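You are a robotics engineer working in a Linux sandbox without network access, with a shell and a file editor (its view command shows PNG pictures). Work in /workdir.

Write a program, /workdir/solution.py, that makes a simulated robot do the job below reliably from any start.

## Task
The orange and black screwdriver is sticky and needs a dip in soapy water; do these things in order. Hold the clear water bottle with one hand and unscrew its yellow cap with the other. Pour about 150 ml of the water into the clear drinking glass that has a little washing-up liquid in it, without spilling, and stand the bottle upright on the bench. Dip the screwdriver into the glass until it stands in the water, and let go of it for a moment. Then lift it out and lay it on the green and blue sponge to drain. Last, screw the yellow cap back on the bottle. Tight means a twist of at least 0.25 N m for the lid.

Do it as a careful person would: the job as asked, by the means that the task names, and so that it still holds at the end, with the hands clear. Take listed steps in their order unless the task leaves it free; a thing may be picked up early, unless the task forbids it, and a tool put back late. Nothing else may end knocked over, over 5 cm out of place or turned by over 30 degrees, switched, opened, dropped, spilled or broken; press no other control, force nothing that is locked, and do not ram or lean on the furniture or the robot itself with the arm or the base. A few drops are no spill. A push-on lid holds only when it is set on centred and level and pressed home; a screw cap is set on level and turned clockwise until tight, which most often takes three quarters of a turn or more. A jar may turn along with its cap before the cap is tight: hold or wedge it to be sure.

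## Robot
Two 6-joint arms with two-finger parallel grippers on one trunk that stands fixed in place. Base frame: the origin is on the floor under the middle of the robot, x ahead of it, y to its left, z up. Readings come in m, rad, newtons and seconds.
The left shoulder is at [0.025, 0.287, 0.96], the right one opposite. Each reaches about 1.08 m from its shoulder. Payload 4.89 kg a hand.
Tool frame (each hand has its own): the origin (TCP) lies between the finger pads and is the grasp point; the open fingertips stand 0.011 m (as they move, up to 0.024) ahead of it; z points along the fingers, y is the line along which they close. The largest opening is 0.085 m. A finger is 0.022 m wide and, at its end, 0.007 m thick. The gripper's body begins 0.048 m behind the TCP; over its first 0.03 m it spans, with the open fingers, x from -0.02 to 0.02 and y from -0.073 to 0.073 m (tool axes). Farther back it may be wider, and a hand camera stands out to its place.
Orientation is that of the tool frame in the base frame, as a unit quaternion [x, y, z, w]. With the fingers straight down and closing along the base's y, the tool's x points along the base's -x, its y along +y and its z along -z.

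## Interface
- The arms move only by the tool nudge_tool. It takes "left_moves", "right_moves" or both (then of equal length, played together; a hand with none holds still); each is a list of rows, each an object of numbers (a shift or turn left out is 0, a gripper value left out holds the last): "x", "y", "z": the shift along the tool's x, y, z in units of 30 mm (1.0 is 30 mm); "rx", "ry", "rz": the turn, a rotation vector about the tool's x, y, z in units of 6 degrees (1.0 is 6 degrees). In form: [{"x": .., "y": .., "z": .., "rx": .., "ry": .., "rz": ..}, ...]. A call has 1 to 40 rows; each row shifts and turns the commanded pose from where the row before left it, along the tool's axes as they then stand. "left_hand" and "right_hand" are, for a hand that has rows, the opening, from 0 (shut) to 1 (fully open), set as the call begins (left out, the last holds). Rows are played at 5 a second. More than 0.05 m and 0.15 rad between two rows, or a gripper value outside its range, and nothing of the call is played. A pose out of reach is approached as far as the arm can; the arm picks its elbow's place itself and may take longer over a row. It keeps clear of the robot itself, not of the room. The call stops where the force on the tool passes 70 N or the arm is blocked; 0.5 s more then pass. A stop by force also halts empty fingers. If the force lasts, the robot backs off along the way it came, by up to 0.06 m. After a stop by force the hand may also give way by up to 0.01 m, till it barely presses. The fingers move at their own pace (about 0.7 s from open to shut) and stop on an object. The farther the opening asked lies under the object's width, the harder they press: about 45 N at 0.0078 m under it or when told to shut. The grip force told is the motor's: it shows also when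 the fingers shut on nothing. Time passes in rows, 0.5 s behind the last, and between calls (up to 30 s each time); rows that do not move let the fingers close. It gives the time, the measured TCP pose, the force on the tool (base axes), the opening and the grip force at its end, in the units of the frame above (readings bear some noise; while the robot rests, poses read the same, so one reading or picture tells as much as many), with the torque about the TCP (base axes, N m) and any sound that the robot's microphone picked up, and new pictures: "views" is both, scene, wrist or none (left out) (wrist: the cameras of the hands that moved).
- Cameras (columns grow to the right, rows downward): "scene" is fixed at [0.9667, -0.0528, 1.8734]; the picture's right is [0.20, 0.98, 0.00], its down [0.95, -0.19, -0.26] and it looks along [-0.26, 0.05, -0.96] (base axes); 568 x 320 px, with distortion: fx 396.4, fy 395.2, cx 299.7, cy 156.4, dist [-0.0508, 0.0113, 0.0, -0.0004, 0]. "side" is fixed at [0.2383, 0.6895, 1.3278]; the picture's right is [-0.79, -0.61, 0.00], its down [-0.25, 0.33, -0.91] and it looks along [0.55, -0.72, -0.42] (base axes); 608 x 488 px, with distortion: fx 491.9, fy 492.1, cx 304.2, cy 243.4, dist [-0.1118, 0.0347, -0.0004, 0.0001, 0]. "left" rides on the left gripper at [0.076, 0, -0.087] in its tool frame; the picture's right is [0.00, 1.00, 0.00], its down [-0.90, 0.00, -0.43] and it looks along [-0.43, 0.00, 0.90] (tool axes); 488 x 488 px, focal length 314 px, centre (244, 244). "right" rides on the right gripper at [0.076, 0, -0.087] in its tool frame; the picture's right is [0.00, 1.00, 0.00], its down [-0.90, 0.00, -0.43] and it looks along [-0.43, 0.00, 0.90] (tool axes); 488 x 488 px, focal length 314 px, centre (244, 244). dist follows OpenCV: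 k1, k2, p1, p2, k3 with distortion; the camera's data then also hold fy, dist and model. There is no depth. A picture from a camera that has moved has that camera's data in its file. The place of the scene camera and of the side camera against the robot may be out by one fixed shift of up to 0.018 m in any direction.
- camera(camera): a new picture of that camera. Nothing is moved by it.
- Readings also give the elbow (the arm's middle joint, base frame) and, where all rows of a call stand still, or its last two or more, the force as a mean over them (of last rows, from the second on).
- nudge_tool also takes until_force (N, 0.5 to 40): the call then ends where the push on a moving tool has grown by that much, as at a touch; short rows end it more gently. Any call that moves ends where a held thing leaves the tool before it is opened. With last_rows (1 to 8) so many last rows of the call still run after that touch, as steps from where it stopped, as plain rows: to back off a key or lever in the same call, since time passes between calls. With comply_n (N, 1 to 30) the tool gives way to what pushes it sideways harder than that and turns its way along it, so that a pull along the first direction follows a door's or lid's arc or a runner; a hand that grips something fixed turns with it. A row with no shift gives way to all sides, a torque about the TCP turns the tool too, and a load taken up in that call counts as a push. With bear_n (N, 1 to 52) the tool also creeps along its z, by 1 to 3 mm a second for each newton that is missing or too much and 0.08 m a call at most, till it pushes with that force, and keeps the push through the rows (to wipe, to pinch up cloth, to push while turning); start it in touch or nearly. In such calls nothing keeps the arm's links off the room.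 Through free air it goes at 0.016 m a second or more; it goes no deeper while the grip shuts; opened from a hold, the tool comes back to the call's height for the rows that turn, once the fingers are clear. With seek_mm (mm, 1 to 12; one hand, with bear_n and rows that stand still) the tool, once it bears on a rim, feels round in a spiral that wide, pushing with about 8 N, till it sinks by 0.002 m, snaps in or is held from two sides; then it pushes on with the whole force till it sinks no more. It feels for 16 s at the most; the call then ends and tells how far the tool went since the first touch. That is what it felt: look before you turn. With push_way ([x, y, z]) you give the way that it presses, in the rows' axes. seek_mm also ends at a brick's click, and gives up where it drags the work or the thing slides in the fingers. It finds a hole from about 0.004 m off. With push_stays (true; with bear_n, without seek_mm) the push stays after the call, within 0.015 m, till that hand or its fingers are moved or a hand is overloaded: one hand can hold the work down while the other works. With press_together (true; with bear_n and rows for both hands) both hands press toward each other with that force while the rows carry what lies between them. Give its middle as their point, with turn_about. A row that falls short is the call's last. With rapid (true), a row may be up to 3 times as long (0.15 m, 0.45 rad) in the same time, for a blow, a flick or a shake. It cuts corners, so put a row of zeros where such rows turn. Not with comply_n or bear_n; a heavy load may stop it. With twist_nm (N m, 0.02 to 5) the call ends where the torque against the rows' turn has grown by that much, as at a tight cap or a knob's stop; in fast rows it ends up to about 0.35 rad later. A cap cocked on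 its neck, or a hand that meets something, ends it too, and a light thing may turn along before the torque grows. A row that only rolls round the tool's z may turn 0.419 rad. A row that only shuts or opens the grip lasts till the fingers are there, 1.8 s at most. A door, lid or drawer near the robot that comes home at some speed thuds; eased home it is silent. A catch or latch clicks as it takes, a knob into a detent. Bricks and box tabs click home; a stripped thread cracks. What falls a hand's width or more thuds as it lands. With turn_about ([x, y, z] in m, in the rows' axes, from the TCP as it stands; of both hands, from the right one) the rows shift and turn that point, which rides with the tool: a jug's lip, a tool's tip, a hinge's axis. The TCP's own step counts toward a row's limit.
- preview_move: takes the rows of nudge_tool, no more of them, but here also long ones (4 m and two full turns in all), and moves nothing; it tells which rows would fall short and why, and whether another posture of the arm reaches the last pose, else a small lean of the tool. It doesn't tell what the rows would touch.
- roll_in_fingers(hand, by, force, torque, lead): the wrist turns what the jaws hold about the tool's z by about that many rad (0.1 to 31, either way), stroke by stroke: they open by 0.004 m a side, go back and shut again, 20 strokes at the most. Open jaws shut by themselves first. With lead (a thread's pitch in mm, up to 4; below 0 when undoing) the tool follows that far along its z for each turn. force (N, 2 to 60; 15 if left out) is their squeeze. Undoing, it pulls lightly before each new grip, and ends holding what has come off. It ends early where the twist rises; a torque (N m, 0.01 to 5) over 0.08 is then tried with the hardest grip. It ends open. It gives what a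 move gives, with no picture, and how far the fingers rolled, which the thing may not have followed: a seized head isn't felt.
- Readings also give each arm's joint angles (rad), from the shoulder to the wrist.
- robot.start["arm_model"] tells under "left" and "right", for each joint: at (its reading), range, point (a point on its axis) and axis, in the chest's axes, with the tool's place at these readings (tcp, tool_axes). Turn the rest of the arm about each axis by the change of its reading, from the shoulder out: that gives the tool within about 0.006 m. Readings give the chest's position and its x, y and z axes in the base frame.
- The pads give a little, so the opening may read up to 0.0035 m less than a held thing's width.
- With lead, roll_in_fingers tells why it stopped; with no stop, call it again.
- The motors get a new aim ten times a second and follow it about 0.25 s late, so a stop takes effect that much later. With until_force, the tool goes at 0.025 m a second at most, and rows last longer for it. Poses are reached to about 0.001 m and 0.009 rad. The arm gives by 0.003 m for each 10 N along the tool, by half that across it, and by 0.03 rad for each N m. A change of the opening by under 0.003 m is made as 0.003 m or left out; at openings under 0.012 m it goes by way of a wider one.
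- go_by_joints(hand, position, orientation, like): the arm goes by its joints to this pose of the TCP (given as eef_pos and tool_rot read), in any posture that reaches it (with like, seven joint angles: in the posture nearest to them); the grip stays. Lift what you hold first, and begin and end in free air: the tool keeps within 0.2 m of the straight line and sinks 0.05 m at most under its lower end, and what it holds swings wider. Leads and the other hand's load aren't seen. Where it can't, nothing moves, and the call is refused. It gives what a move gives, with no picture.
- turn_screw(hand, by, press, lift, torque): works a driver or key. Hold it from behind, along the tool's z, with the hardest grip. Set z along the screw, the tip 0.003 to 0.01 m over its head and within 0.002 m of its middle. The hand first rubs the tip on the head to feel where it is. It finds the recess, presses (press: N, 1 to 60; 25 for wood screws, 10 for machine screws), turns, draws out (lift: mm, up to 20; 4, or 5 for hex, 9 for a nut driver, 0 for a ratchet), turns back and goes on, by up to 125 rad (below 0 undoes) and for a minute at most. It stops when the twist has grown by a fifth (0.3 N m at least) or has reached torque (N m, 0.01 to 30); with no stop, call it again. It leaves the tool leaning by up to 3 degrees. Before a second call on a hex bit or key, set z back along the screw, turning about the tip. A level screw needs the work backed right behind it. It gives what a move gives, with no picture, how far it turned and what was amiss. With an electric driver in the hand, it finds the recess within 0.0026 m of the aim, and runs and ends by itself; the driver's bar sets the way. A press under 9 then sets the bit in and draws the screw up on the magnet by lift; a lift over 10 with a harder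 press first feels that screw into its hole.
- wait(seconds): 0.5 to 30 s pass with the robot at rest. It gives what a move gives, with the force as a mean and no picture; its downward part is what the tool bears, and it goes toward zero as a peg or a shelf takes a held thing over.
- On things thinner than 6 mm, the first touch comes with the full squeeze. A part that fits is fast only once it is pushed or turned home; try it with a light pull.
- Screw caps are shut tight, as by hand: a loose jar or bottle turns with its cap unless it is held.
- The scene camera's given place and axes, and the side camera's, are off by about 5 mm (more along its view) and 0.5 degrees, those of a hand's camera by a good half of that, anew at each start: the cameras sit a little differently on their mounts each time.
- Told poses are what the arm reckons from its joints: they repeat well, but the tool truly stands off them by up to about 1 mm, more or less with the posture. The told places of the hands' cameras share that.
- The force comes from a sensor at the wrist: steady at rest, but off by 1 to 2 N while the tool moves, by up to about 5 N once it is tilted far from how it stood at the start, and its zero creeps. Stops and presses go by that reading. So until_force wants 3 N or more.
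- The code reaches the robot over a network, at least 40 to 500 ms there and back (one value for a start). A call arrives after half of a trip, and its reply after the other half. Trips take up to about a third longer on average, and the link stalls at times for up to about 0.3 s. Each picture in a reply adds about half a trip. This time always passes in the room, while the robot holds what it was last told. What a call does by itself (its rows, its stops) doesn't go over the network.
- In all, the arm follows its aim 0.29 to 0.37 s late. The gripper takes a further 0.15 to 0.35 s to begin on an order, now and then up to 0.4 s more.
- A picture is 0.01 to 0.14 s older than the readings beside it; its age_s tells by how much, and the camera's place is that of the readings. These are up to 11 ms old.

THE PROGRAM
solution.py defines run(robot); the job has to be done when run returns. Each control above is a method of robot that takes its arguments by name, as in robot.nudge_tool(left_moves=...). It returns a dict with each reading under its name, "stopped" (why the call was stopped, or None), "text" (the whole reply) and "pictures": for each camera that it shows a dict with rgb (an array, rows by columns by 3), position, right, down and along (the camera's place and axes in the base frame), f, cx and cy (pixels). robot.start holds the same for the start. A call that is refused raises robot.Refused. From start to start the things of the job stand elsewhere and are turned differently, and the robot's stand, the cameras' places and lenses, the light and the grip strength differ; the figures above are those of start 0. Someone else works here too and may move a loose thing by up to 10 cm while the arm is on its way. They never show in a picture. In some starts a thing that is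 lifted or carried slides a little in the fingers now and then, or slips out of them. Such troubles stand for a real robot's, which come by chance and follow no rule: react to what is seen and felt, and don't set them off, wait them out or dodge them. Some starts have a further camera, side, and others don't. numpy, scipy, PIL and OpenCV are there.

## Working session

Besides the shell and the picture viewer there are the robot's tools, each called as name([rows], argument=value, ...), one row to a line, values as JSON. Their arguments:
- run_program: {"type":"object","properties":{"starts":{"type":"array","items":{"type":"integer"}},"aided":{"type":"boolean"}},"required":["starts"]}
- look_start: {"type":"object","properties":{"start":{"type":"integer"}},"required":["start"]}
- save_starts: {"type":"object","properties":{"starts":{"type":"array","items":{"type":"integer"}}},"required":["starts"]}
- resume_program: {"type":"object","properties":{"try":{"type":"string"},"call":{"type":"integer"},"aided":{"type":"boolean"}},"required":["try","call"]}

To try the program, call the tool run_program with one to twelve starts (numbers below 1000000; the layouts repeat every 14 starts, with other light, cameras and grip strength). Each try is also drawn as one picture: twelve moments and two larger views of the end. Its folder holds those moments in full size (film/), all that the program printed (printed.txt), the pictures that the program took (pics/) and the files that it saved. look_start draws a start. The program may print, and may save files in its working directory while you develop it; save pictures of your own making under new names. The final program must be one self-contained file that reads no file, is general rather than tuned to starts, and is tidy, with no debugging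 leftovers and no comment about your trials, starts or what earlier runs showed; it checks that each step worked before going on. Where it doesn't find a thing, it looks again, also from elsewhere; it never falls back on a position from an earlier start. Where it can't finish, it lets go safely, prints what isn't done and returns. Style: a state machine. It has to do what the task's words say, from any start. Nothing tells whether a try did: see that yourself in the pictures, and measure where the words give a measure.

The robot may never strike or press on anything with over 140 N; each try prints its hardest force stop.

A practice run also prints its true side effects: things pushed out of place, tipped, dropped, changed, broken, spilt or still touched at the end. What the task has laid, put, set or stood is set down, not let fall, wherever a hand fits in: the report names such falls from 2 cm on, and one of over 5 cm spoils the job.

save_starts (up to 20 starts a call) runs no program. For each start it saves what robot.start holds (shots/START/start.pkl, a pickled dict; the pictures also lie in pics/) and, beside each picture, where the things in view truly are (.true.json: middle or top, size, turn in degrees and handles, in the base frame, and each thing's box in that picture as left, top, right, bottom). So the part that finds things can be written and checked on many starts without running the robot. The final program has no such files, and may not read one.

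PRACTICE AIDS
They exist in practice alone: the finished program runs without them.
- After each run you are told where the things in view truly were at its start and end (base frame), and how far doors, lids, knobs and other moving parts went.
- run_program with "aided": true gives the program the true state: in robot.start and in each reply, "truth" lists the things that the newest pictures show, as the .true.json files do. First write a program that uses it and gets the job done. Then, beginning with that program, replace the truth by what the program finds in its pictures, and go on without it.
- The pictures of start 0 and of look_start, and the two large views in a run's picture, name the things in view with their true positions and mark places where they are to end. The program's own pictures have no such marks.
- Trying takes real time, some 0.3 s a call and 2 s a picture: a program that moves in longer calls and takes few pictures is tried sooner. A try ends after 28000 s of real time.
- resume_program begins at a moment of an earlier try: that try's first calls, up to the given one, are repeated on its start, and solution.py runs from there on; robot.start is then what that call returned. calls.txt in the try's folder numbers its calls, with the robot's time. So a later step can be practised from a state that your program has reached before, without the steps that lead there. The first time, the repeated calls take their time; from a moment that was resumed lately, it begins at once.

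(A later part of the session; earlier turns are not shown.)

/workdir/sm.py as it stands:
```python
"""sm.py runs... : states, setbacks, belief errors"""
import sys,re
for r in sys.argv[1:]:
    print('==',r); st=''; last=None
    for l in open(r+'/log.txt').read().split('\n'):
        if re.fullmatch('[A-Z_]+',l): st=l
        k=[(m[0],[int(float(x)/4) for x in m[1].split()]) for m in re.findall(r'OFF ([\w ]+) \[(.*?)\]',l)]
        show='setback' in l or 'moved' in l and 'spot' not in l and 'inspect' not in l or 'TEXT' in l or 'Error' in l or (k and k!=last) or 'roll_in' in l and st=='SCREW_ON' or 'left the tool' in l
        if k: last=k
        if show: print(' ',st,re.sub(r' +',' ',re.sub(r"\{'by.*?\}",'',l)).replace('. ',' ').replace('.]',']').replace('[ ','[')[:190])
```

run_program(starts=[149,151,152,153,154,155,156,157,158,159,160,161], aided=true)

```text
start 149: the program ran to its end; ended at 478 s after 217 calls; force stops 0; side effects: none; picture: runs/027_start149/film.png
truly, at the start (base frame, m): water bottle middle [0.779, 0.077, 0.856], turned -174.0 degrees; drinking glass middle [0.79, -0.205, 0.805], turned -164.0 degrees; repair bench top top [0.96, -0.07, 0.75], turned 0.0 degrees; cross screwdriver middle [0.68, -0.339, 0.765], turned -9.0 degrees; sponge middle [0.79, 0.298, 0.766]; lid middle [0.779, 0.077, 0.96], turned -174.0 degrees
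truly, at the end (base frame, m): water bottle middle [0.796, 0.001, 0.856], turned -147.0 degrees; drinking glass middle [0.79, -0.205, 0.805], turned -164.0 degrees; repair bench top top [0.96, -0.07, 0.75], turned 0.0 degrees; cross screwdriver middle [0.784, 0.268, 0.795], turned -103.0 degrees; sponge middle [0.79, 0.298, 0.766]
truly, parts that move: tape rewind key slides from 0 (shut) to 4 (open) mm: -0 at the start, -0 to -0 on the way, -0 at the end; tape play key slides from 0 (shut) to 4 (open) mm: -0 at the start, -0 to -0 on the way, -0 at the end; tape stop key slides from 0 (shut) to 4 (open) mm: -0 at the start, -0 to -0 on the way, -0 at the end; tape volume knob turns from 0 (shut) to 270 (open) degrees: 0 at the start, 0 to 0 on the way, 0 at the end; pedal footswitch slides from 0 (shut) to 3 (open) mm: -0 at the start, -0 to -0 on the way, -0 at the end; dock copy key slides from 0 (shut) to 3 (open) mm: -0 at the start, -0 to -0 on the way, -0 at the end; tape record key slides from 0 (shut) to 4 (open) mm: -0 at the start, -0 to -0 on the way, -0 at the end; tape recorder lid turns from 0 (shut) to 100 (open) degrees: -0 at the start, -0 to -0 on the way, -0 at the end
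SURVEY
HOLD_BOTTLE
STEADY_BOTTLE
UNSCREW
PUT_CAP_DOWN
POUR
STAND_BOTTLE
TAKE_DRIVER
DIP
TAKE_DRIVER
DRAIN
HOLD_BOTTLE
STEADY_BOTTLE
TAKE_CAP
SCREW_ON
CLEAR_HANDS
Done, with about 150 ml poured.

start 151: the program ran to its end; ended at 634 s after 263 calls; force stops 0; side effects: none; picture: runs/027_start151/film.png
truly, at the start (base frame, m): water bottle middle [0.714, 0.102, 0.856], turned -109.0 degrees; drinking glass middle [0.851, -0.066, 0.805], turned -5.0 degrees; repair bench top top [1.01, -0.02, 0.75], turned 0.0 degrees; cross screwdriver middle [0.857, -0.336, 0.765], turned -139.0 degrees; sponge middle [0.701, 0.351, 0.766]; lid middle [0.714, 0.102, 0.96], turned -110.0 degrees
truly, at the end (base frame, m): water bottle middle [0.683, 0.121, 0.856], turned -104.0 degrees; drinking glass middle [0.851, -0.066, 0.805], turned -5.0 degrees; repair bench top top [1.01, -0.02, 0.75], turned 0.0 degrees; cross screwdriver middle [0.673, 0.355, 0.787], turned -178.0 degrees; sponge middle [0.705, 0.356, 0.766]; lid middle [0.683, 0.121, 0.96], turned 11.0 degrees
truly, parts that move: pedal footswitch slides from 0 (shut) to 3 (open) mm: -0 at the start, -0 to -0 on the way, -0 at the end; echo mix knob turns from 0 (shut) to 270 (open) degrees: 0 at the start, 0 to 0 on the way, 0 at the end; echo time knob turns from 0 (shut) to 270 (open) degrees: 0 at the start, 0 to 0 on the way, 0 at the end; tape rewind key slides from 0 (shut) to 4 (open) mm: -0 at the start, -0 to -0 on the way, -0 at the end; tape play key slides from 0 (shut) to 4 (open) mm: -0 at the start, -0 to -0 on the way, -0 at the end; tape stop key slides from 0 (shut) to 4 (open) mm: -0 at the start, -0 to -0 on the way, -0 at the end; tape record key slides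 from 0 (shut) to 4 (open) mm: -0 at the start, -0 to -0 on the way, -0 at the end; pedal power switch slides from 0 (shut) to 12 (open) mm: 0 at the start, 0 to 0 on the way, 0 at the end
SURVEY
HOLD_BOTTLE
STEADY_BOTTLE
UNSCREW
PUT_CAP_DOWN
POUR
STAND_BOTTLE
TAKE_DRIVER
DIP
  setback: the driver slipped out of the fingers
SEARCH
TAKE_DRIVER
TAKE_DRIVER
DIP
TAKE_DRIVER
DRAIN
HOLD_BOTTLE
STEADY_BOTTLE
TAKE_CAP
SCREW_ON
  setback: the cap slipped out of the fingers
SEARCH
TAKE_CAP
SCREW_ON
CLEAR_HANDS
Done, with about 146 ml poured.

start 152: the program ran to its end; ended at 626 s after 232 calls; force stops 0; side effects: none; picture: runs/027_start152/film.png
truly, at the start (base frame, m): water bottle middle [0.68, 0.235, 0.856], turned 38.0 degrees; drinking glass middle [0.783, 0.078, 0.805], turned -62.0 degrees; repair bench top top [1.01, -0.02, 0.75], turned 0.0 degrees; cross screwdriver middle [0.722, -0.472, 0.765], turned -56.0 degrees; sponge middle [0.732, 0.393, 0.766]; lid middle [0.68, 0.235, 0.96], turned 38.0 degrees
truly, at the end (base frame, m): water bottle middle [0.728, -0.119, 0.856], turned 10.0 degrees; drinking glass middle [0.783, 0.078, 0.805], turned -62.0 degrees; repair bench top top [1.01, -0.02, 0.75], turned 0.0 degrees; cross screwdriver middle [0.706, 0.373, 0.795], turned -122.0 degrees; sponge middle [0.732, 0.393, 0.766]; lid middle [0.727, -0.119, 0.96], turned -144.0 degrees
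truly, parts that move: tape stop key slides from 0 (shut) to 4 (open) mm: -0 at the start, -0 to -0 on the way, -0 at the end; tape rewind key slides from 0 (shut) to 4 (open) mm: -0 at the start, -0 to -0 on the way, -0 at the end; tape play key slides from 0 (shut) to 4 (open) mm: -0 at the start, -0 to -0 on the way, -0 at the end; tape volume knob turns from 0 (shut) to 270 (open) degrees: 0 at the start, 0 to 0 on the way, 0 at the end; echo mix knob turns from 0 (shut) to 270 (open) degrees: 0 at the start, 0 to 0 on the way, 0 at the end; echo time knob turns from 0 (shut) to 270 (open) degrees: 0 at the start, 0 to 0 on the way, 0 at the end; tape record key slides from 0 (shut) to 4 (open) mm: -0 at the start, -0 to -0 on the way, -0 at the end; tape recorder lid turns from 0 (shut) to 100 (open) degrees: -0 at the start, -0 to -0 on the way, -0 at the end
SURVEY
HOLD_BOTTLE
STEADY_BOTTLE
UNSCREW
PUT_CAP_DOWN
POUR
STAND_BOTTLE
TAKE_DRIVER
DIP
TAKE_DRIVER
DRAIN
HOLD_BOTTLE
STEADY_BOTTLE
TAKE_CAP
SCREW_ON
CLEAR_HANDS
Done, with about 155 ml poured.

start 153: the program ran to its end; ended at 471 s after 214 calls; force stops 0; side effects: none; picture: runs/027_start153/film.png
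truly, at the start (base frame, m): water bottle middle [0.622, 0.032, 0.856], turned -122.0 degrees; drinking glass middle [0.691, -0.252, 0.805], turned 20.0 degrees; repair bench top top [0.96, -0.07, 0.75], turned 0.0 degrees; cross screwdriver middle [0.722, -0.431, 0.765], turned 106.0 degrees; sponge middle [0.636, 0.387, 0.766]; lid middle [0.622, 0.032, 0.96], turned -122.0 degrees
truly, at the end (base frame, m): water bottle middle [0.635, -0.119, 0.856], turned -111.0 degrees; drinking glass middle [0.689, -0.252, 0.805], turned 20.0 degrees; repair bench top top [0.96, -0.07, 0.75], turned 0.0 degrees; cross screwdriver middle [0.642, 0.421, 0.796], turned 83.0 degrees; sponge middle [0.636, 0.387, 0.766]; lid middle [0.635, -0.119, 0.96], turned 13.0 degrees
truly, parts that move: tape rewind key slides from 0 (shut) to 4 (open) mm: -0 at the start, -0 to -0 on the way, -0 at the end; tape play key slides from 0 (shut) to 4 (open) mm: -0 at the start, -0 to -0 on the way, -0 at the end; tape stop key slides from 0 (shut) to 4 (open) mm: -0 at the start, -0 to -0 on the way, -0 at the end; pedal power switch slides from 0 (shut) to 12 (open) mm: 0 at the start, 0 to 0 on the way, 0 at the end; echo time knob turns from 0 (shut) to 270 (open) degrees: 0 at the start, 0 to 0 on the way, 0 at the end; echo mix knob turns from 0 (shut) to 270 (open) degrees: 0 at the start, 0 to 0 on the way, 0 at the end; pedal footswitch slides from 0 (shut) to 3 (open) mm: -0 at the start, -0 to -0 on the way, -0 at the end; tape record key slides from 0 (shut) to 4 (open) mm: -0 at the start, -0 to -0 on the way, -0 at the end
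SURVEY
HOLD_BOTTLE
STEADY_BOTTLE
UNSCREW
PUT_CAP_DOWN
POUR
STAND_BOTTLE
TAKE_DRIVER
DIP
TAKE_DRIVER
DRAIN
HOLD_BOTTLE
STEADY_BOTTLE
TAKE_CAP
SCREW_ON
CLEAR_HANDS
Done, with about 152 ml poured.

start 154: the program ran to its end; ended at 489 s after 230 calls; force stops 0; side effects: none; picture: runs/027_start154/film.png
truly, at the start (base frame, m): water bottle middle [0.816, 0.039, 0.856], turned 134.0 degrees; drinking glass middle [0.871, -0.215, 0.805], turned -4.0 degrees; repair bench top top [1.01, -0.07, 0.75], turned 0.0 degrees; cross screwdriver middle [0.737, -0.384, 0.765], turned 3.0 degrees; sponge middle [0.849, 0.367, 0.766]; lid middle [0.816, 0.039, 0.96], turned 134.0 degrees
truly, at the end (base frame, m): water bottle middle [0.686, -0.201, 0.856], turned 105.0 degrees; drinking glass middle [0.871, -0.215, 0.805], turned -4.0 degrees; repair bench top top [1.01, -0.07, 0.75], turned 0.0 degrees; cross screwdriver middle [0.842, 0.399, 0.793], turned 92.0 degrees; sponge middle [0.849, 0.367, 0.766]; lid middle [0.686, -0.201, 0.96], turned -93.0 degrees
truly, parts that move: tape stop key slides from 0 (shut) to 4 (open) mm: -0 at the start, -0 to -0 on the way, -0 at the end; pedal power switch slides from 0 (shut) to 12 (open) mm: 0 at the start, 0 to 0 on the way, 0 at the end; pedal footswitch slides from 0 (shut) to 3 (open) mm: -0 at the start, -0 to -0 on the way, -0 at the end; dock copy key slides from 0 (shut) to 3 (open) mm: -0 at the start, -0 to -0 on the way, -0 at the end; tape rewind key slides from 0 (shut) to 4 (open) mm: -0 at the start, -0 to -0 on the way, -0 at the end; tape play key slides from 0 (shut) to 4 (open) mm: -0 at the start, -0 to -0 on the way, -0 at the end; tape record key slides from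 0 (shut) to 4 (open) mm: -0 at the start, -0 to -0 on the way, -0 at the end; tape volume knob turns from 0 (shut) to 270 (open) degrees: 0 at the start, 0 to 0 on the way, 0 at the end
SURVEY
HOLD_BOTTLE
STEADY_BOTTLE
UNSCREW
PUT_CAP_DOWN
POUR
STAND_BOTTLE
TAKE_DRIVER
DIP
TAKE_DRIVER
DRAIN
HOLD_BOTTLE
STEADY_BOTTLE
TAKE_CAP
SCREW_ON
CLEAR_HANDS
Done, with about 147 ml poured.

start 155: the program ran to its end; ended at 573 s after 241 calls; force stops 0; side effects: none; picture: runs/027_start155/film.png
truly, at the start (base frame, m): water bottle middle [0.719, 0.374, 0.856], turned -88.0 degrees; drinking glass middle [0.722, 0.049, 0.805], turned 94.0 degrees; repair bench top top [0.96, 0.03, 0.75], turned 0.0 degrees; cross screwdriver middle [0.733, -0.352, 0.765], turned -94.0 degrees; sponge middle [0.614, 0.402, 0.766]; lid middle [0.719, 0.374, 0.96], turned -88.0 degrees
truly, at the end (base frame, m): water bottle middle [0.641, -0.24, 0.856], turned -169.0 degrees; drinking glass middle [0.723, 0.05, 0.805], turned 94.0 degrees; repair bench top top [0.96, 0.03, 0.75], turned 0.0 degrees; cross screwdriver middle [0.619, 0.438, 0.796], turned 75.0 degrees; sponge middle [0.614, 0.402, 0.766]; lid middle [0.641, -0.24, 0.96], turned -33.0 degrees
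truly, parts that move: tape stop key slides from 0 (shut) to 4 (open) mm: -0 at the start, -0 to -0 on the way, -0 at the end; tape rewind key slides from 0 (shut) to 4 (open) mm: -0 at the start, -0 to -0 on the way, -0 at the end; tape volume knob turns from 0 (shut) to 270 (open) degrees: 0 at the start, 0 to 0 on the way, 0 at the end; tape play key slides from 0 (shut) to 4 (open) mm: -0 at the start, -0 to -0 on the way, -0 at the end; tape record key slides from 0 (shut) to 4 (open) mm: -0 at the start, -0 to -0 on the way, -0 at the end; dock copy key slides from 0 (shut) to 3 (open) mm: -0 at the start, -0 to -0 on the way, -0 at the end; pedal footswitch slides from 0 (shut) to 3 (open) mm: -0 at the start, -0 to -0 on the way, -0 at the end; echo time knob turns from 0 (shut) to 270 (open) degrees: 0 at the start, 0 to 0 on the way, 0 at the end
SURVEY
HOLD_BOTTLE
STEADY_BOTTLE
UNSCREW
PUT_CAP_DOWN
POUR
STAND_BOTTLE
TAKE_DRIVER
DIP
TAKE_DRIVER
DRAIN
HOLD_BOTTLE
STEADY_BOTTLE
TAKE_CAP
SCREW_ON
CLEAR_HANDS
Done, with about 150 ml poured.

start 156: the program ran to its end; ended at 492 s after 215 calls; force stops 0; side effects: none; picture: runs/027_start156/film.png
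truly, at the start (base frame, m): water bottle middle [0.765, 0.049, 0.856], turned -13.0 degrees; drinking glass middle [0.661, -0.035, 0.805], turned 100.0 degrees; repair bench top top [0.96, -0.02, 0.75], turned 0.0 degrees; cross screwdriver middle [0.779, -0.346, 0.765], turned -5.0 degrees; sponge middle [0.675, 0.251, 0.766]; lid middle [0.765, 0.049, 0.96], turned -13.0 degrees; tape stop key middle [0.909, 0.394, 0.794], slid to -0.0 (shut 0.0, open 0.004); cassette middle [0.88, 0.28, 0.754], turned -94.0 degrees; tape rewind key middle [0.907, 0.428, 0.794], slid to -0.0 (shut 0.0, open 0.004)
truly, at the end (base frame, m): water bottle middle [0.752, 0.054, 0.856], turned -17.0 degrees; drinking glass middle [0.661, -0.035, 0.805], turned 100.0 degrees; repair bench top top [0.96, -0.02, 0.75], turned 0.0 degrees; cross screwdriver middle [0.711, 0.261, 0.795], turned 34.0 degrees; sponge middle [0.675, 0.251, 0.766]
truly, parts that move: tape stop key slides from 0 (shut) to 4 (open) mm: -0 at the start, -0 to -0 on the way, -0 at the end; tape rewind key slides from 0 (shut) to 4 (open) mm: -0 at the start, -0 to -0 on the way, -0 at the end; echo time knob turns from 0 (shut) to 270 (open) degrees: 0 at the start, 0 to 0 on the way, 0 at the end; pedal power switch slides from 0 (shut) to 12 (open) mm: 0 at the start, 0 to 0 on the way, 0 at the end; tape volume knob turns from 0 (shut) to 270 (open) degrees: 0 at the start, 0 to 0 on the way, 0 at the end; tape play key slides from 0 (shut) to 4 (open) mm: -0 at the start, -0 to -0 on the way, -0 at the end
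SURVEY
HOLD_BOTTLE
STEADY_BOTTLE
UNSCREW
PUT_CAP_DOWN
POUR
STAND_BOTTLE
TAKE_DRIVER
DIP
TAKE_DRIVER
DRAIN
HOLD_BOTTLE
STEADY_BOTTLE
TAKE_CAP
SCREW_ON
CLEAR_HANDS
Done, with about 149 ml poured.

start 157: the program ran to its end; ended at 491 s after 218 calls; force stops 0; side effects: none; picture: runs/027_start157/film.png
truly, at the start (base frame, m): water bottle middle [0.673, 0.114, 0.856], turned 173.0 degrees; drinking glass middle [0.795, 0.015, 0.805], turned 122.0 degrees; repair bench top top [0.96, -0.07, 0.75], turned 0.0 degrees; cross screwdriver middle [0.67, -0.482, 0.765], turned 61.0 degrees; sponge middle [0.778, 0.366, 0.766]; lid middle [0.673, 0.114, 0.96], turned 173.0 degrees
truly, at the end (base frame, m): water bottle middle [0.639, -0.36, 0.856], turned 150.0 degrees; drinking glass middle [0.795, 0.015, 0.805], turned 122.0 degrees; repair bench top top [0.96, -0.07, 0.75], turned 0.0 degrees; cross screwdriver middle [0.752, 0.387, 0.796], turned 153.0 degrees; sponge middle [0.778, 0.366, 0.766]; lid middle [0.639, -0.36, 0.96], turned -40.0 degrees
truly, parts that move: tape rewind key slides from 0 (shut) to 4 (open) mm: -0 at the start, -0 to -0 on the way, -0 at the end; tape play key slides from 0 (shut) to 4 (open) mm: -0 at the start, -0 to -0 on the way, -0 at the end; tape stop key slides from 0 (shut) to 4 (open) mm: -0 at the start, -0 to -0 on the way, -0 at the end; tape volume knob turns from 0 (shut) to 270 (open) degrees: 0 at the start, 0 to 0 on the way, 0 at the end; pedal footswitch slides from 0 (shut) to 3 (open) mm: -0 at the start, -0 to -0 on the way, -0 at the end; pedal power switch slides from 0 (shut) to 12 (open) mm: 0 at the start, 0 to 0 on the way, 0 at the end; echo mix knob turns from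 0 (shut) to 270 (open) degrees: 0 at the start, 0 to 0 on the way, 0 at the end; echo time knob turns from 0 (shut) to 270 (open) degrees: 0 at the start, 0 to 0 on the way, 0 at the end
SURVEY
HOLD_BOTTLE
STEADY_BOTTLE
UNSCREW
PUT_CAP_DOWN
POUR
STAND_BOTTLE
TAKE_DRIVER
DIP
TAKE_DRIVER
DRAIN
HOLD_BOTTLE
STEADY_BOTTLE
TAKE_CAP
SCREW_ON
CLEAR_HANDS
Done, with about 150 ml poured.

start 158: the program ran to its end; ended at 472 s after 223 calls; force stops 0; side effects: none; picture: runs/027_start158/film.png
truly, at the start (base frame, m): water bottle middle [0.613, -0.12, 0.856], turned -134.0 degrees; drinking glass middle [0.801, -0.139, 0.805], turned 172.0 degrees; repair bench top top [0.96, -0.07, 0.75], turned 0.0 degrees; cross screwdriver middle [0.847, -0.401, 0.765], turned -92.0 degrees; sponge middle [0.755, 0.381, 0.766]; lid middle [0.613, -0.12, 0.96], turned -134.0 degrees
truly, at the end (base frame, m): water bottle middle [0.802, -0.01, 0.856], turned -85.0 degrees; drinking glass middle [0.801, -0.139, 0.805], turned 172.0 degrees; repair bench top top [0.96, -0.07, 0.75], turned 0.0 degrees; cross screwdriver middle [0.736, 0.409, 0.796], turned 125.0 degrees; sponge middle [0.755, 0.381, 0.766]
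truly, parts that move: tape rewind key slides from 0 (shut) to 4 (open) mm: -0 at the start, -0 to -0 on the way, -0 at the end; tape play key slides from 0 (shut) to 4 (open) mm: -0 at the start, -0 to -0 on the way, -0 at the end; tape stop key slides from 0 (shut) to 4 (open) mm: -0 at the start, -0 to -0 on the way, -0 at the end; pedal footswitch slides from 0 (shut) to 3 (open) mm: -0 at the start, -0 to -0 on the way, -0 at the end; echo time knob turns from 0 (shut) to 270 (open) degrees: 0 at the start, 0 to 0 on the way, 0 at the end; dock copy key slides from 0 (shut) to 3 (open) mm: -0 at the start, -0 to -0 on the way, -0 at the end; lead test key slides from 0 (shut) to 3 (open) mm: -0 at the start, -0 to -0 on the way, -0 at the end; tape record key slides from 0 (shut) to 4 (open) mm: -0 at the start, -0 to -0 on the way, -0 at the end
SURVEY
HOLD_BOTTLE
STEADY_BOTTLE
UNSCREW
PUT_CAP_DOWN
POUR
STAND_BOTTLE
TAKE_DRIVER
DIP
TAKE_DRIVER
DRAIN
HOLD_BOTTLE
STEADY_BOTTLE
TAKE_CAP
SCREW_ON
CLEAR_HANDS
Done, with about 146 ml poured.

start 159: the program ran to its end; ended at 519 s after 223 calls; force stops 0; side effects: none; picture: runs/027_start159/film.png
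truly, at the start (base frame, m): water bottle middle [0.824, 0.109, 0.856], turned 145.0 degrees; drinking glass middle [0.881, -0.206, 0.805], turned 40.0 degrees; repair bench top top [1.01, -0.07, 0.75], turned 0.0 degrees; cross screwdriver middle [0.782, -0.572, 0.765], turned 157.0 degrees; sponge middle [0.772, 0.256, 0.766]; lid middle [0.824, 0.109, 0.96], turned 145.0 degrees
truly, at the end (base frame, m): water bottle middle [0.687, -0.121, 0.856], turned 116.0 degrees; drinking glass middle [0.881, -0.206, 0.805], turned 40.0 degrees; repair bench top top [1.01, -0.07, 0.75], turned 0.0 degrees; cross screwdriver middle [0.793, 0.232, 0.793], turned -50.0 degrees; sponge middle [0.772, 0.256, 0.766]; lid middle [0.687, -0.121, 0.96], turned -48.0 degrees
truly, parts that move: tape stop key slides from 0 (shut) to 4 (open) mm: -0 at the start, -0 to -0 on the way, -0 at the end; tape rewind key slides from 0 (shut) to 4 (open) mm: -0 at the start, -0 to -0 on the way, -0 at the end; tape volume knob turns from 0 (shut) to 270 (open) degrees: 0 at the start, 0 to 0 on the way, 0 at the end; pedal footswitch slides from 0 (shut) to 3 (open) mm: -0 at the start, -0 to -0 on the way, -0 at the end; pedal power switch slides from 0 (shut) to 12 (open) mm: 0 at the start, 0 to 0 on the way, 0 at the end; echo mix knob turns from 0 (shut) to 270 (open) degrees: 0 at the start, 0 to 0 on the way, 0 at the end; echo time knob turns from 0 (shut) to 270 (open) degrees: 0 at the start, 0 to 0 on the way, 0 at the end; dock copy key slides from 0 (shut) to 3 (open) mm: -0 at the start, -0 to -0 on the way, -0 at the end
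SURVEY
HOLD_BOTTLE
STEADY_BOTTLE
UNSCREW
PUT_CAP_DOWN
POUR
STAND_BOTTLE
TAKE_DRIVER
DIP
TAKE_DRIVER
DRAIN
HOLD_BOTTLE
STEADY_BOTTLE
TAKE_CAP
SCREW_ON
CLEAR_HANDS
Done, with about 147 ml poured.

start 160: the program ran to its end; ended at 760 s after 307 calls; force stops 0; side effects: none; picture: runs/027_start160/film.png
truly, at the start (base frame, m): water bottle middle [0.606, 0.185, 0.856], turned 91.0 degrees; drinking glass middle [0.756, -0.038, 0.805], turned -110.0 degrees; repair bench top top [0.96, -0.02, 0.75], turned 0.0 degrees; cross screwdriver middle [0.66, -0.378, 0.765], turned 152.0 degrees; sponge middle [0.77, 0.517, 0.766]; lid middle [0.606, 0.185, 0.96], turned 91.0 degrees
truly, at the end (base frame, m): water bottle middle [0.641, -0.122, 0.856], turned 99.0 degrees; drinking glass middle [0.756, -0.038, 0.805], turned -110.0 degrees; repair bench top top [0.96, -0.02, 0.75], turned 0.0 degrees; cross screwdriver middle [0.773, 0.548, 0.788], turned 66.0 degrees; sponge middle [0.77, 0.518, 0.766]; lid middle [0.641, -0.122, 0.96], turned 147.0 degrees
truly, parts that move: tape stop key slides from 0 (shut) to 4 (open) mm: -0 at the start, -0 to -0 on the way, -0 at the end; tape rewind key slides from 0 (shut) to 4 (open) mm: -0 at the start, -0 to -0 on the way, -0 at the end; tape volume knob turns from 0 (shut) to 270 (open) degrees: 0 at the start, 0 to 0 on the way, 0 at the end; pedal footswitch slides from 0 (shut) to 3 (open) mm: -0 at the start, -0 to -0 on the way, -0 at the end; echo time knob turns from 0 (shut) to 270 (open) degrees: 0 at the start, 0 to 0 on the way, 0 at the end; echo mix knob turns from 0 (shut) to 270 (open) degrees: 0 at the start, 0 to 0 on the way, 0 at the end; tape play key slides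 from 0 (shut) to 4 (open) mm: -0 at the start, -0 to -0 on the way, -0 at the end; tape record key slides from 0 (shut) to 4 (open) mm: -0 at the start, -0 to -0 on the way, -0 at the end
SURVEY
HOLD_BOTTLE
STEADY_BOTTLE
UNSCREW
PUT_CAP_DOWN
POUR
STAND_BOTTLE
TAKE_DRIVER
DIP
  setback: the driver slipped out of the fingers
SEARCH
TAKE_DRIVER
DIP
TAKE_DRIVER
DRAIN
HOLD_BOTTLE
STEADY_BOTTLE
TAKE_CAP
SCREW_ON
  setback: the cap slipped out of the fingers
SEARCH
TAKE_CAP
  setback: the cap is not where the plan had it
TAKE_CAP
PUT_CAP_DOWN
TAKE_CAP
  setback: the cap slipped out of the fingers
SEARCH
TAKE_CAP
SCREW_ON
CLEAR_HANDS
Done, with about 146 ml poured.

start 161: the program ran to its end; ended at 480 s after 223 calls; force stops 0; side effects: none; picture: runs/027_start161/film.png
truly, at the start (base frame, m): water bottle middle [0.753, 0.303, 0.856], turned 88.0 degrees; drinking glass middle [0.795, -0.005, 0.805], turned 101.0 degrees; repair bench top top [0.96, -0.02, 0.75], turned 0.0 degrees; cross screwdriver middle [0.699, -0.493, 0.765], turned 61.0 degrees; sponge middle [0.688, 0.502, 0.766]; lid middle [0.753, 0.303, 0.96], turned 88.0 degrees
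truly, at the end (base frame, m): water bottle middle [0.639, -0.359, 0.856], turned 60.0 degrees; drinking glass middle [0.795, -0.005, 0.805], turned 101.0 degrees; repair bench top top [0.96, -0.02, 0.75], turned 0.0 degrees; cross screwdriver middle [0.678, 0.47, 0.795], turned -106.0 degrees; sponge middle [0.688, 0.502, 0.766]; lid middle [0.639, -0.359, 0.96], turned -127.0 degrees
truly, parts that move: tape stop key slides from 0 (shut) to 4 (open) mm: -0 at the start, -0 to -0 on the way, -0 at the end; tape rewind key slides from 0 (shut) to 4 (open) mm: -0 at the start, -0 to -0 on the way, -0 at the end; tape play key slides from 0 (shut) to 4 (open) mm: -0 at the start, -0 to -0 on the way, -0 at the end; tape record key slides from 0 (shut) to 4 (open) mm: -0 at the start, -0 to -0 on the way, -0 at the end; tape volume knob turns from 0 (shut) to 270 (open) degrees: 0 at the start, 0 to 0 on the way, 0 at the end; tape recorder lid turns from 0 (shut) to 100 (open) degrees: -0 at the start, -0 to -0 on the way, -0 at the end; pedal footswitch slides from 0 (shut) to 3 (open) mm: -0 at the start, -0 to -0 on the way, -0 at the end; pedal power switch slides from 0 (shut) to 12 (open) mm: 0 at the start, 0 to 0 on the way, 0 at the end
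SURVEY
HOLD_BOTTLE
STEADY_BOTTLE
UNSCREW
PUT_CAP_DOWN
POUR
STAND_BOTTLE
TAKE_DRIVER
DIP
TAKE_DRIVER
DRAIN
HOLD_BOTTLE
STEADY_BOTTLE
TAKE_CAP
SCREW_ON
CLEAR_HANDS
Done, with about 152 ml poured.
```

```bash
cd /workdir; for s in 151 160; do grep -B4 "slipped out" runs/027_start$s/log.txt | grep -v "locate q\| after " | cut -c1-175; done; python3 sm.py runs/027* | cut -c1-200 | grep -v "setback\|^$" | head -40
```

```text
DIP
   #131 t=300.7 nudge_tool right {'right_moves': 23} [ 0.8864 -0.2467  0.9077] F [-1.  -0.7 -0.6] w 0.0 stopped in row 5 (right hand): the held thing left the tool; the comman
  setback: the driver slipped out of the fingers
--
SCREW_ON
   #227 t=525.1 nudge_tool right {'right_moves': 38} [ 0.8255 -0.4341  0.8768] F [ 1.  -0.1 -0.2] w 0.0 stopped in row 6 (right hand): the held thing left the tool; the comman
  setback: the cap slipped out of the fingers
DIP
   #142 t=344.2 nudge_tool right {'right_moves': 38} [ 0.7059 -0.4034  1.0489] F [ 0.5 -0.1 -0.7] w 0.0 stopped in row 11 (right hand): the held thing left the tool; the comma
      TEXT ['heard: thud']
  setback: the driver slipped out of the fingers
--
SCREW_ON
   #229 t=559.2 nudge_tool right {'right_moves': 24} [ 0.7471 -0.1846  1.0221] F [ 0.8 -0.7 -0.8] w 0.0 stopped in row 14 (right hand): the held thing left the tool; the comma
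      TEXT ['heard: thud']
  setback: the cap slipped out of the fingers
--
   #267 t=639.4 nudge_tool right {'right_moves': 3, 'until_force': 7} [ 0.7442 -0.3722  0.7751] F [ 0.2  1.7 -1.4] w 0.0604 
   #268 t=641.8 nudge_tool right {'right_moves': 1, 'right_hand': 0.0} [ 0.7441 -0.3724  0.775 ] F [ 0.   1.3 -1.3] w 0.0316 
   #269 t=644.1 nudge_tool right {'right_moves': 7} [ 0.7446 -0.3729  0.8452] F [ 0.5  2.  -2.2] w 0.0 stopped in row 7 (right hand): the held thing left the tool; the command
  setback: the cap slipped out of the fingers
== runs/027_start149
  DRAIN  view 55 left OFF held driver [-1 4 -1] tilt 47 vs 88
  DRAIN  view 56 left OFF held driver [-2 2 3] tilt 47 vs 89
  SCREW_ON  #208 t=460.6 roll_in_fingers right [0.7973 0.0011 0.9772] F [-0.6 0.1 0.6] w 0.0471 the twist at the wrist rose to the torque asked for
== runs/027_start151
  POUR  view 13 left OFF held bottle [-2 1 25] tilt 1 vs 0
  POUR  view 14 right OFF held bottle [4 -0 3] tilt 0 vs 0
  POUR  view 16 left OFF held bottle [3 -3 2] tilt 37 vs 37
  POUR  view 18 left OFF held bottle [4 -3 1] tilt 62 vs 62
  POUR  view 20 left OFF held bottle [3 -3 1] tilt 67 vs 67
  POUR  view 24 left OFF held bottle [4 -4 0] tilt 72 vs 72
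  POUR  view 28 left OFF held bottle [4 -3 1] tilt 76 vs 76
  POUR  view 30 left OFF held bottle [4 -4 1] tilt 77 vs 77
  POUR  view 32 left OFF held bottle [4 -3 -0] tilt 77 vs 77
  POUR  view 34 left OFF held bottle [3 -3 0] tilt 77 vs 77
  STAND_BOTTLE  view 38 left OFF held bottle [4 -2 3] tilt 1 vs 0
  DIP  #131 t=300.7 nudge_tool right {'right_moves': 23} [0.8864 -0.2467 0.9077] F [-1 -0.7 -0.6] w 0.0 stopped in row 5 (right hand): the held thing left the tool; the commanded pose is now the m
  DIP  view 55 left OFF held driver [-0 4 3] tilt 84 vs 15
  DIP  view 58 left OFF driver [-4 1 8] tilt 84 vs 15
  DRAIN  view 64 left OFF held driver [2 0 8] tilt 169 vs 88
  HOLD_BOTTLE  view 66 scene OFF driver [3 1 8] tilt 166 vs 87
  SCREW_ON  #227 t=525.1 nudge_tool right {'right_moves': 38} [0.8255 -0.4341 0.8768] F [1 -0.1 -0.2] w 0.0 stopped in row 6 (right hand): the held thing left the tool; the commanded pose is now the m
  SCREW_ON  #254 t=615.1 roll_in_fingers right [0.6841 0.1195 0.9773] F [0.9 -0.4 0.1] w 0.0465 the twist at the wrist rose to the torque asked for
== runs/027_start152
  DIP  view 51 left OFF held driver [4 -1 3] tilt 75 vs 15
  DRAIN  view 59 left OFF held driver [0 4 0] tilt 18 vs 87
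  DRAIN  view 61 left OFF driver [10 -4 -0] tilt 8 vs 87
  SCREW_ON  #223 t=605.5 roll_in_fingers right [0.7279 -0.1197 0.9774] F [-0.6 0 -0.3] w 0.0472 the twist at the wrist rose to the torque asked for
== runs/027_start153
  SCREW_ON  #205 t=454.3 roll_in_fingers right [0.6355 -0.1197 0.9778] F [-0.7 -0.6 0.7] w 0.0471 the twist at the wrist rose to the torque asked for
== runs/027_start154
  DIP  view 53 left OFF held driver [3 3 -1] tilt 73 vs 15
  DRAIN  view 60 left OFF held driver [3 -3 4] tilt 64 vs 85
  SCREW_ON  #221 t=472.3 roll_in_fingers right [0.6861 -0.2009 0.977 ] F [-0.2 -0.3 0.5] w 0.0477 the twist at the wrist rose to the torque asked for
== runs/027_start155
  DIP  view 56 left OFF driver [-4 3 7] tilt 62 vs 15
  SCREW_ON  #232 t=553.0 roll_in_fingers right [0.641 -0.2408 0.9776] F [-0.1 -0.4 1 ] w 0.0472 the twist at the wrist rose to the torque asked for
== runs/027_start156
  DIP  view 49 left OFF held driver [-5 4 -1] tilt 75 vs 15
  DRAIN  view 55 right OFF held driver [-3 -4 -0] tilt 31 vs 87
```

```bash
cd /workdir
cp -r src src_bak_0940
```

```text
(no output)
```

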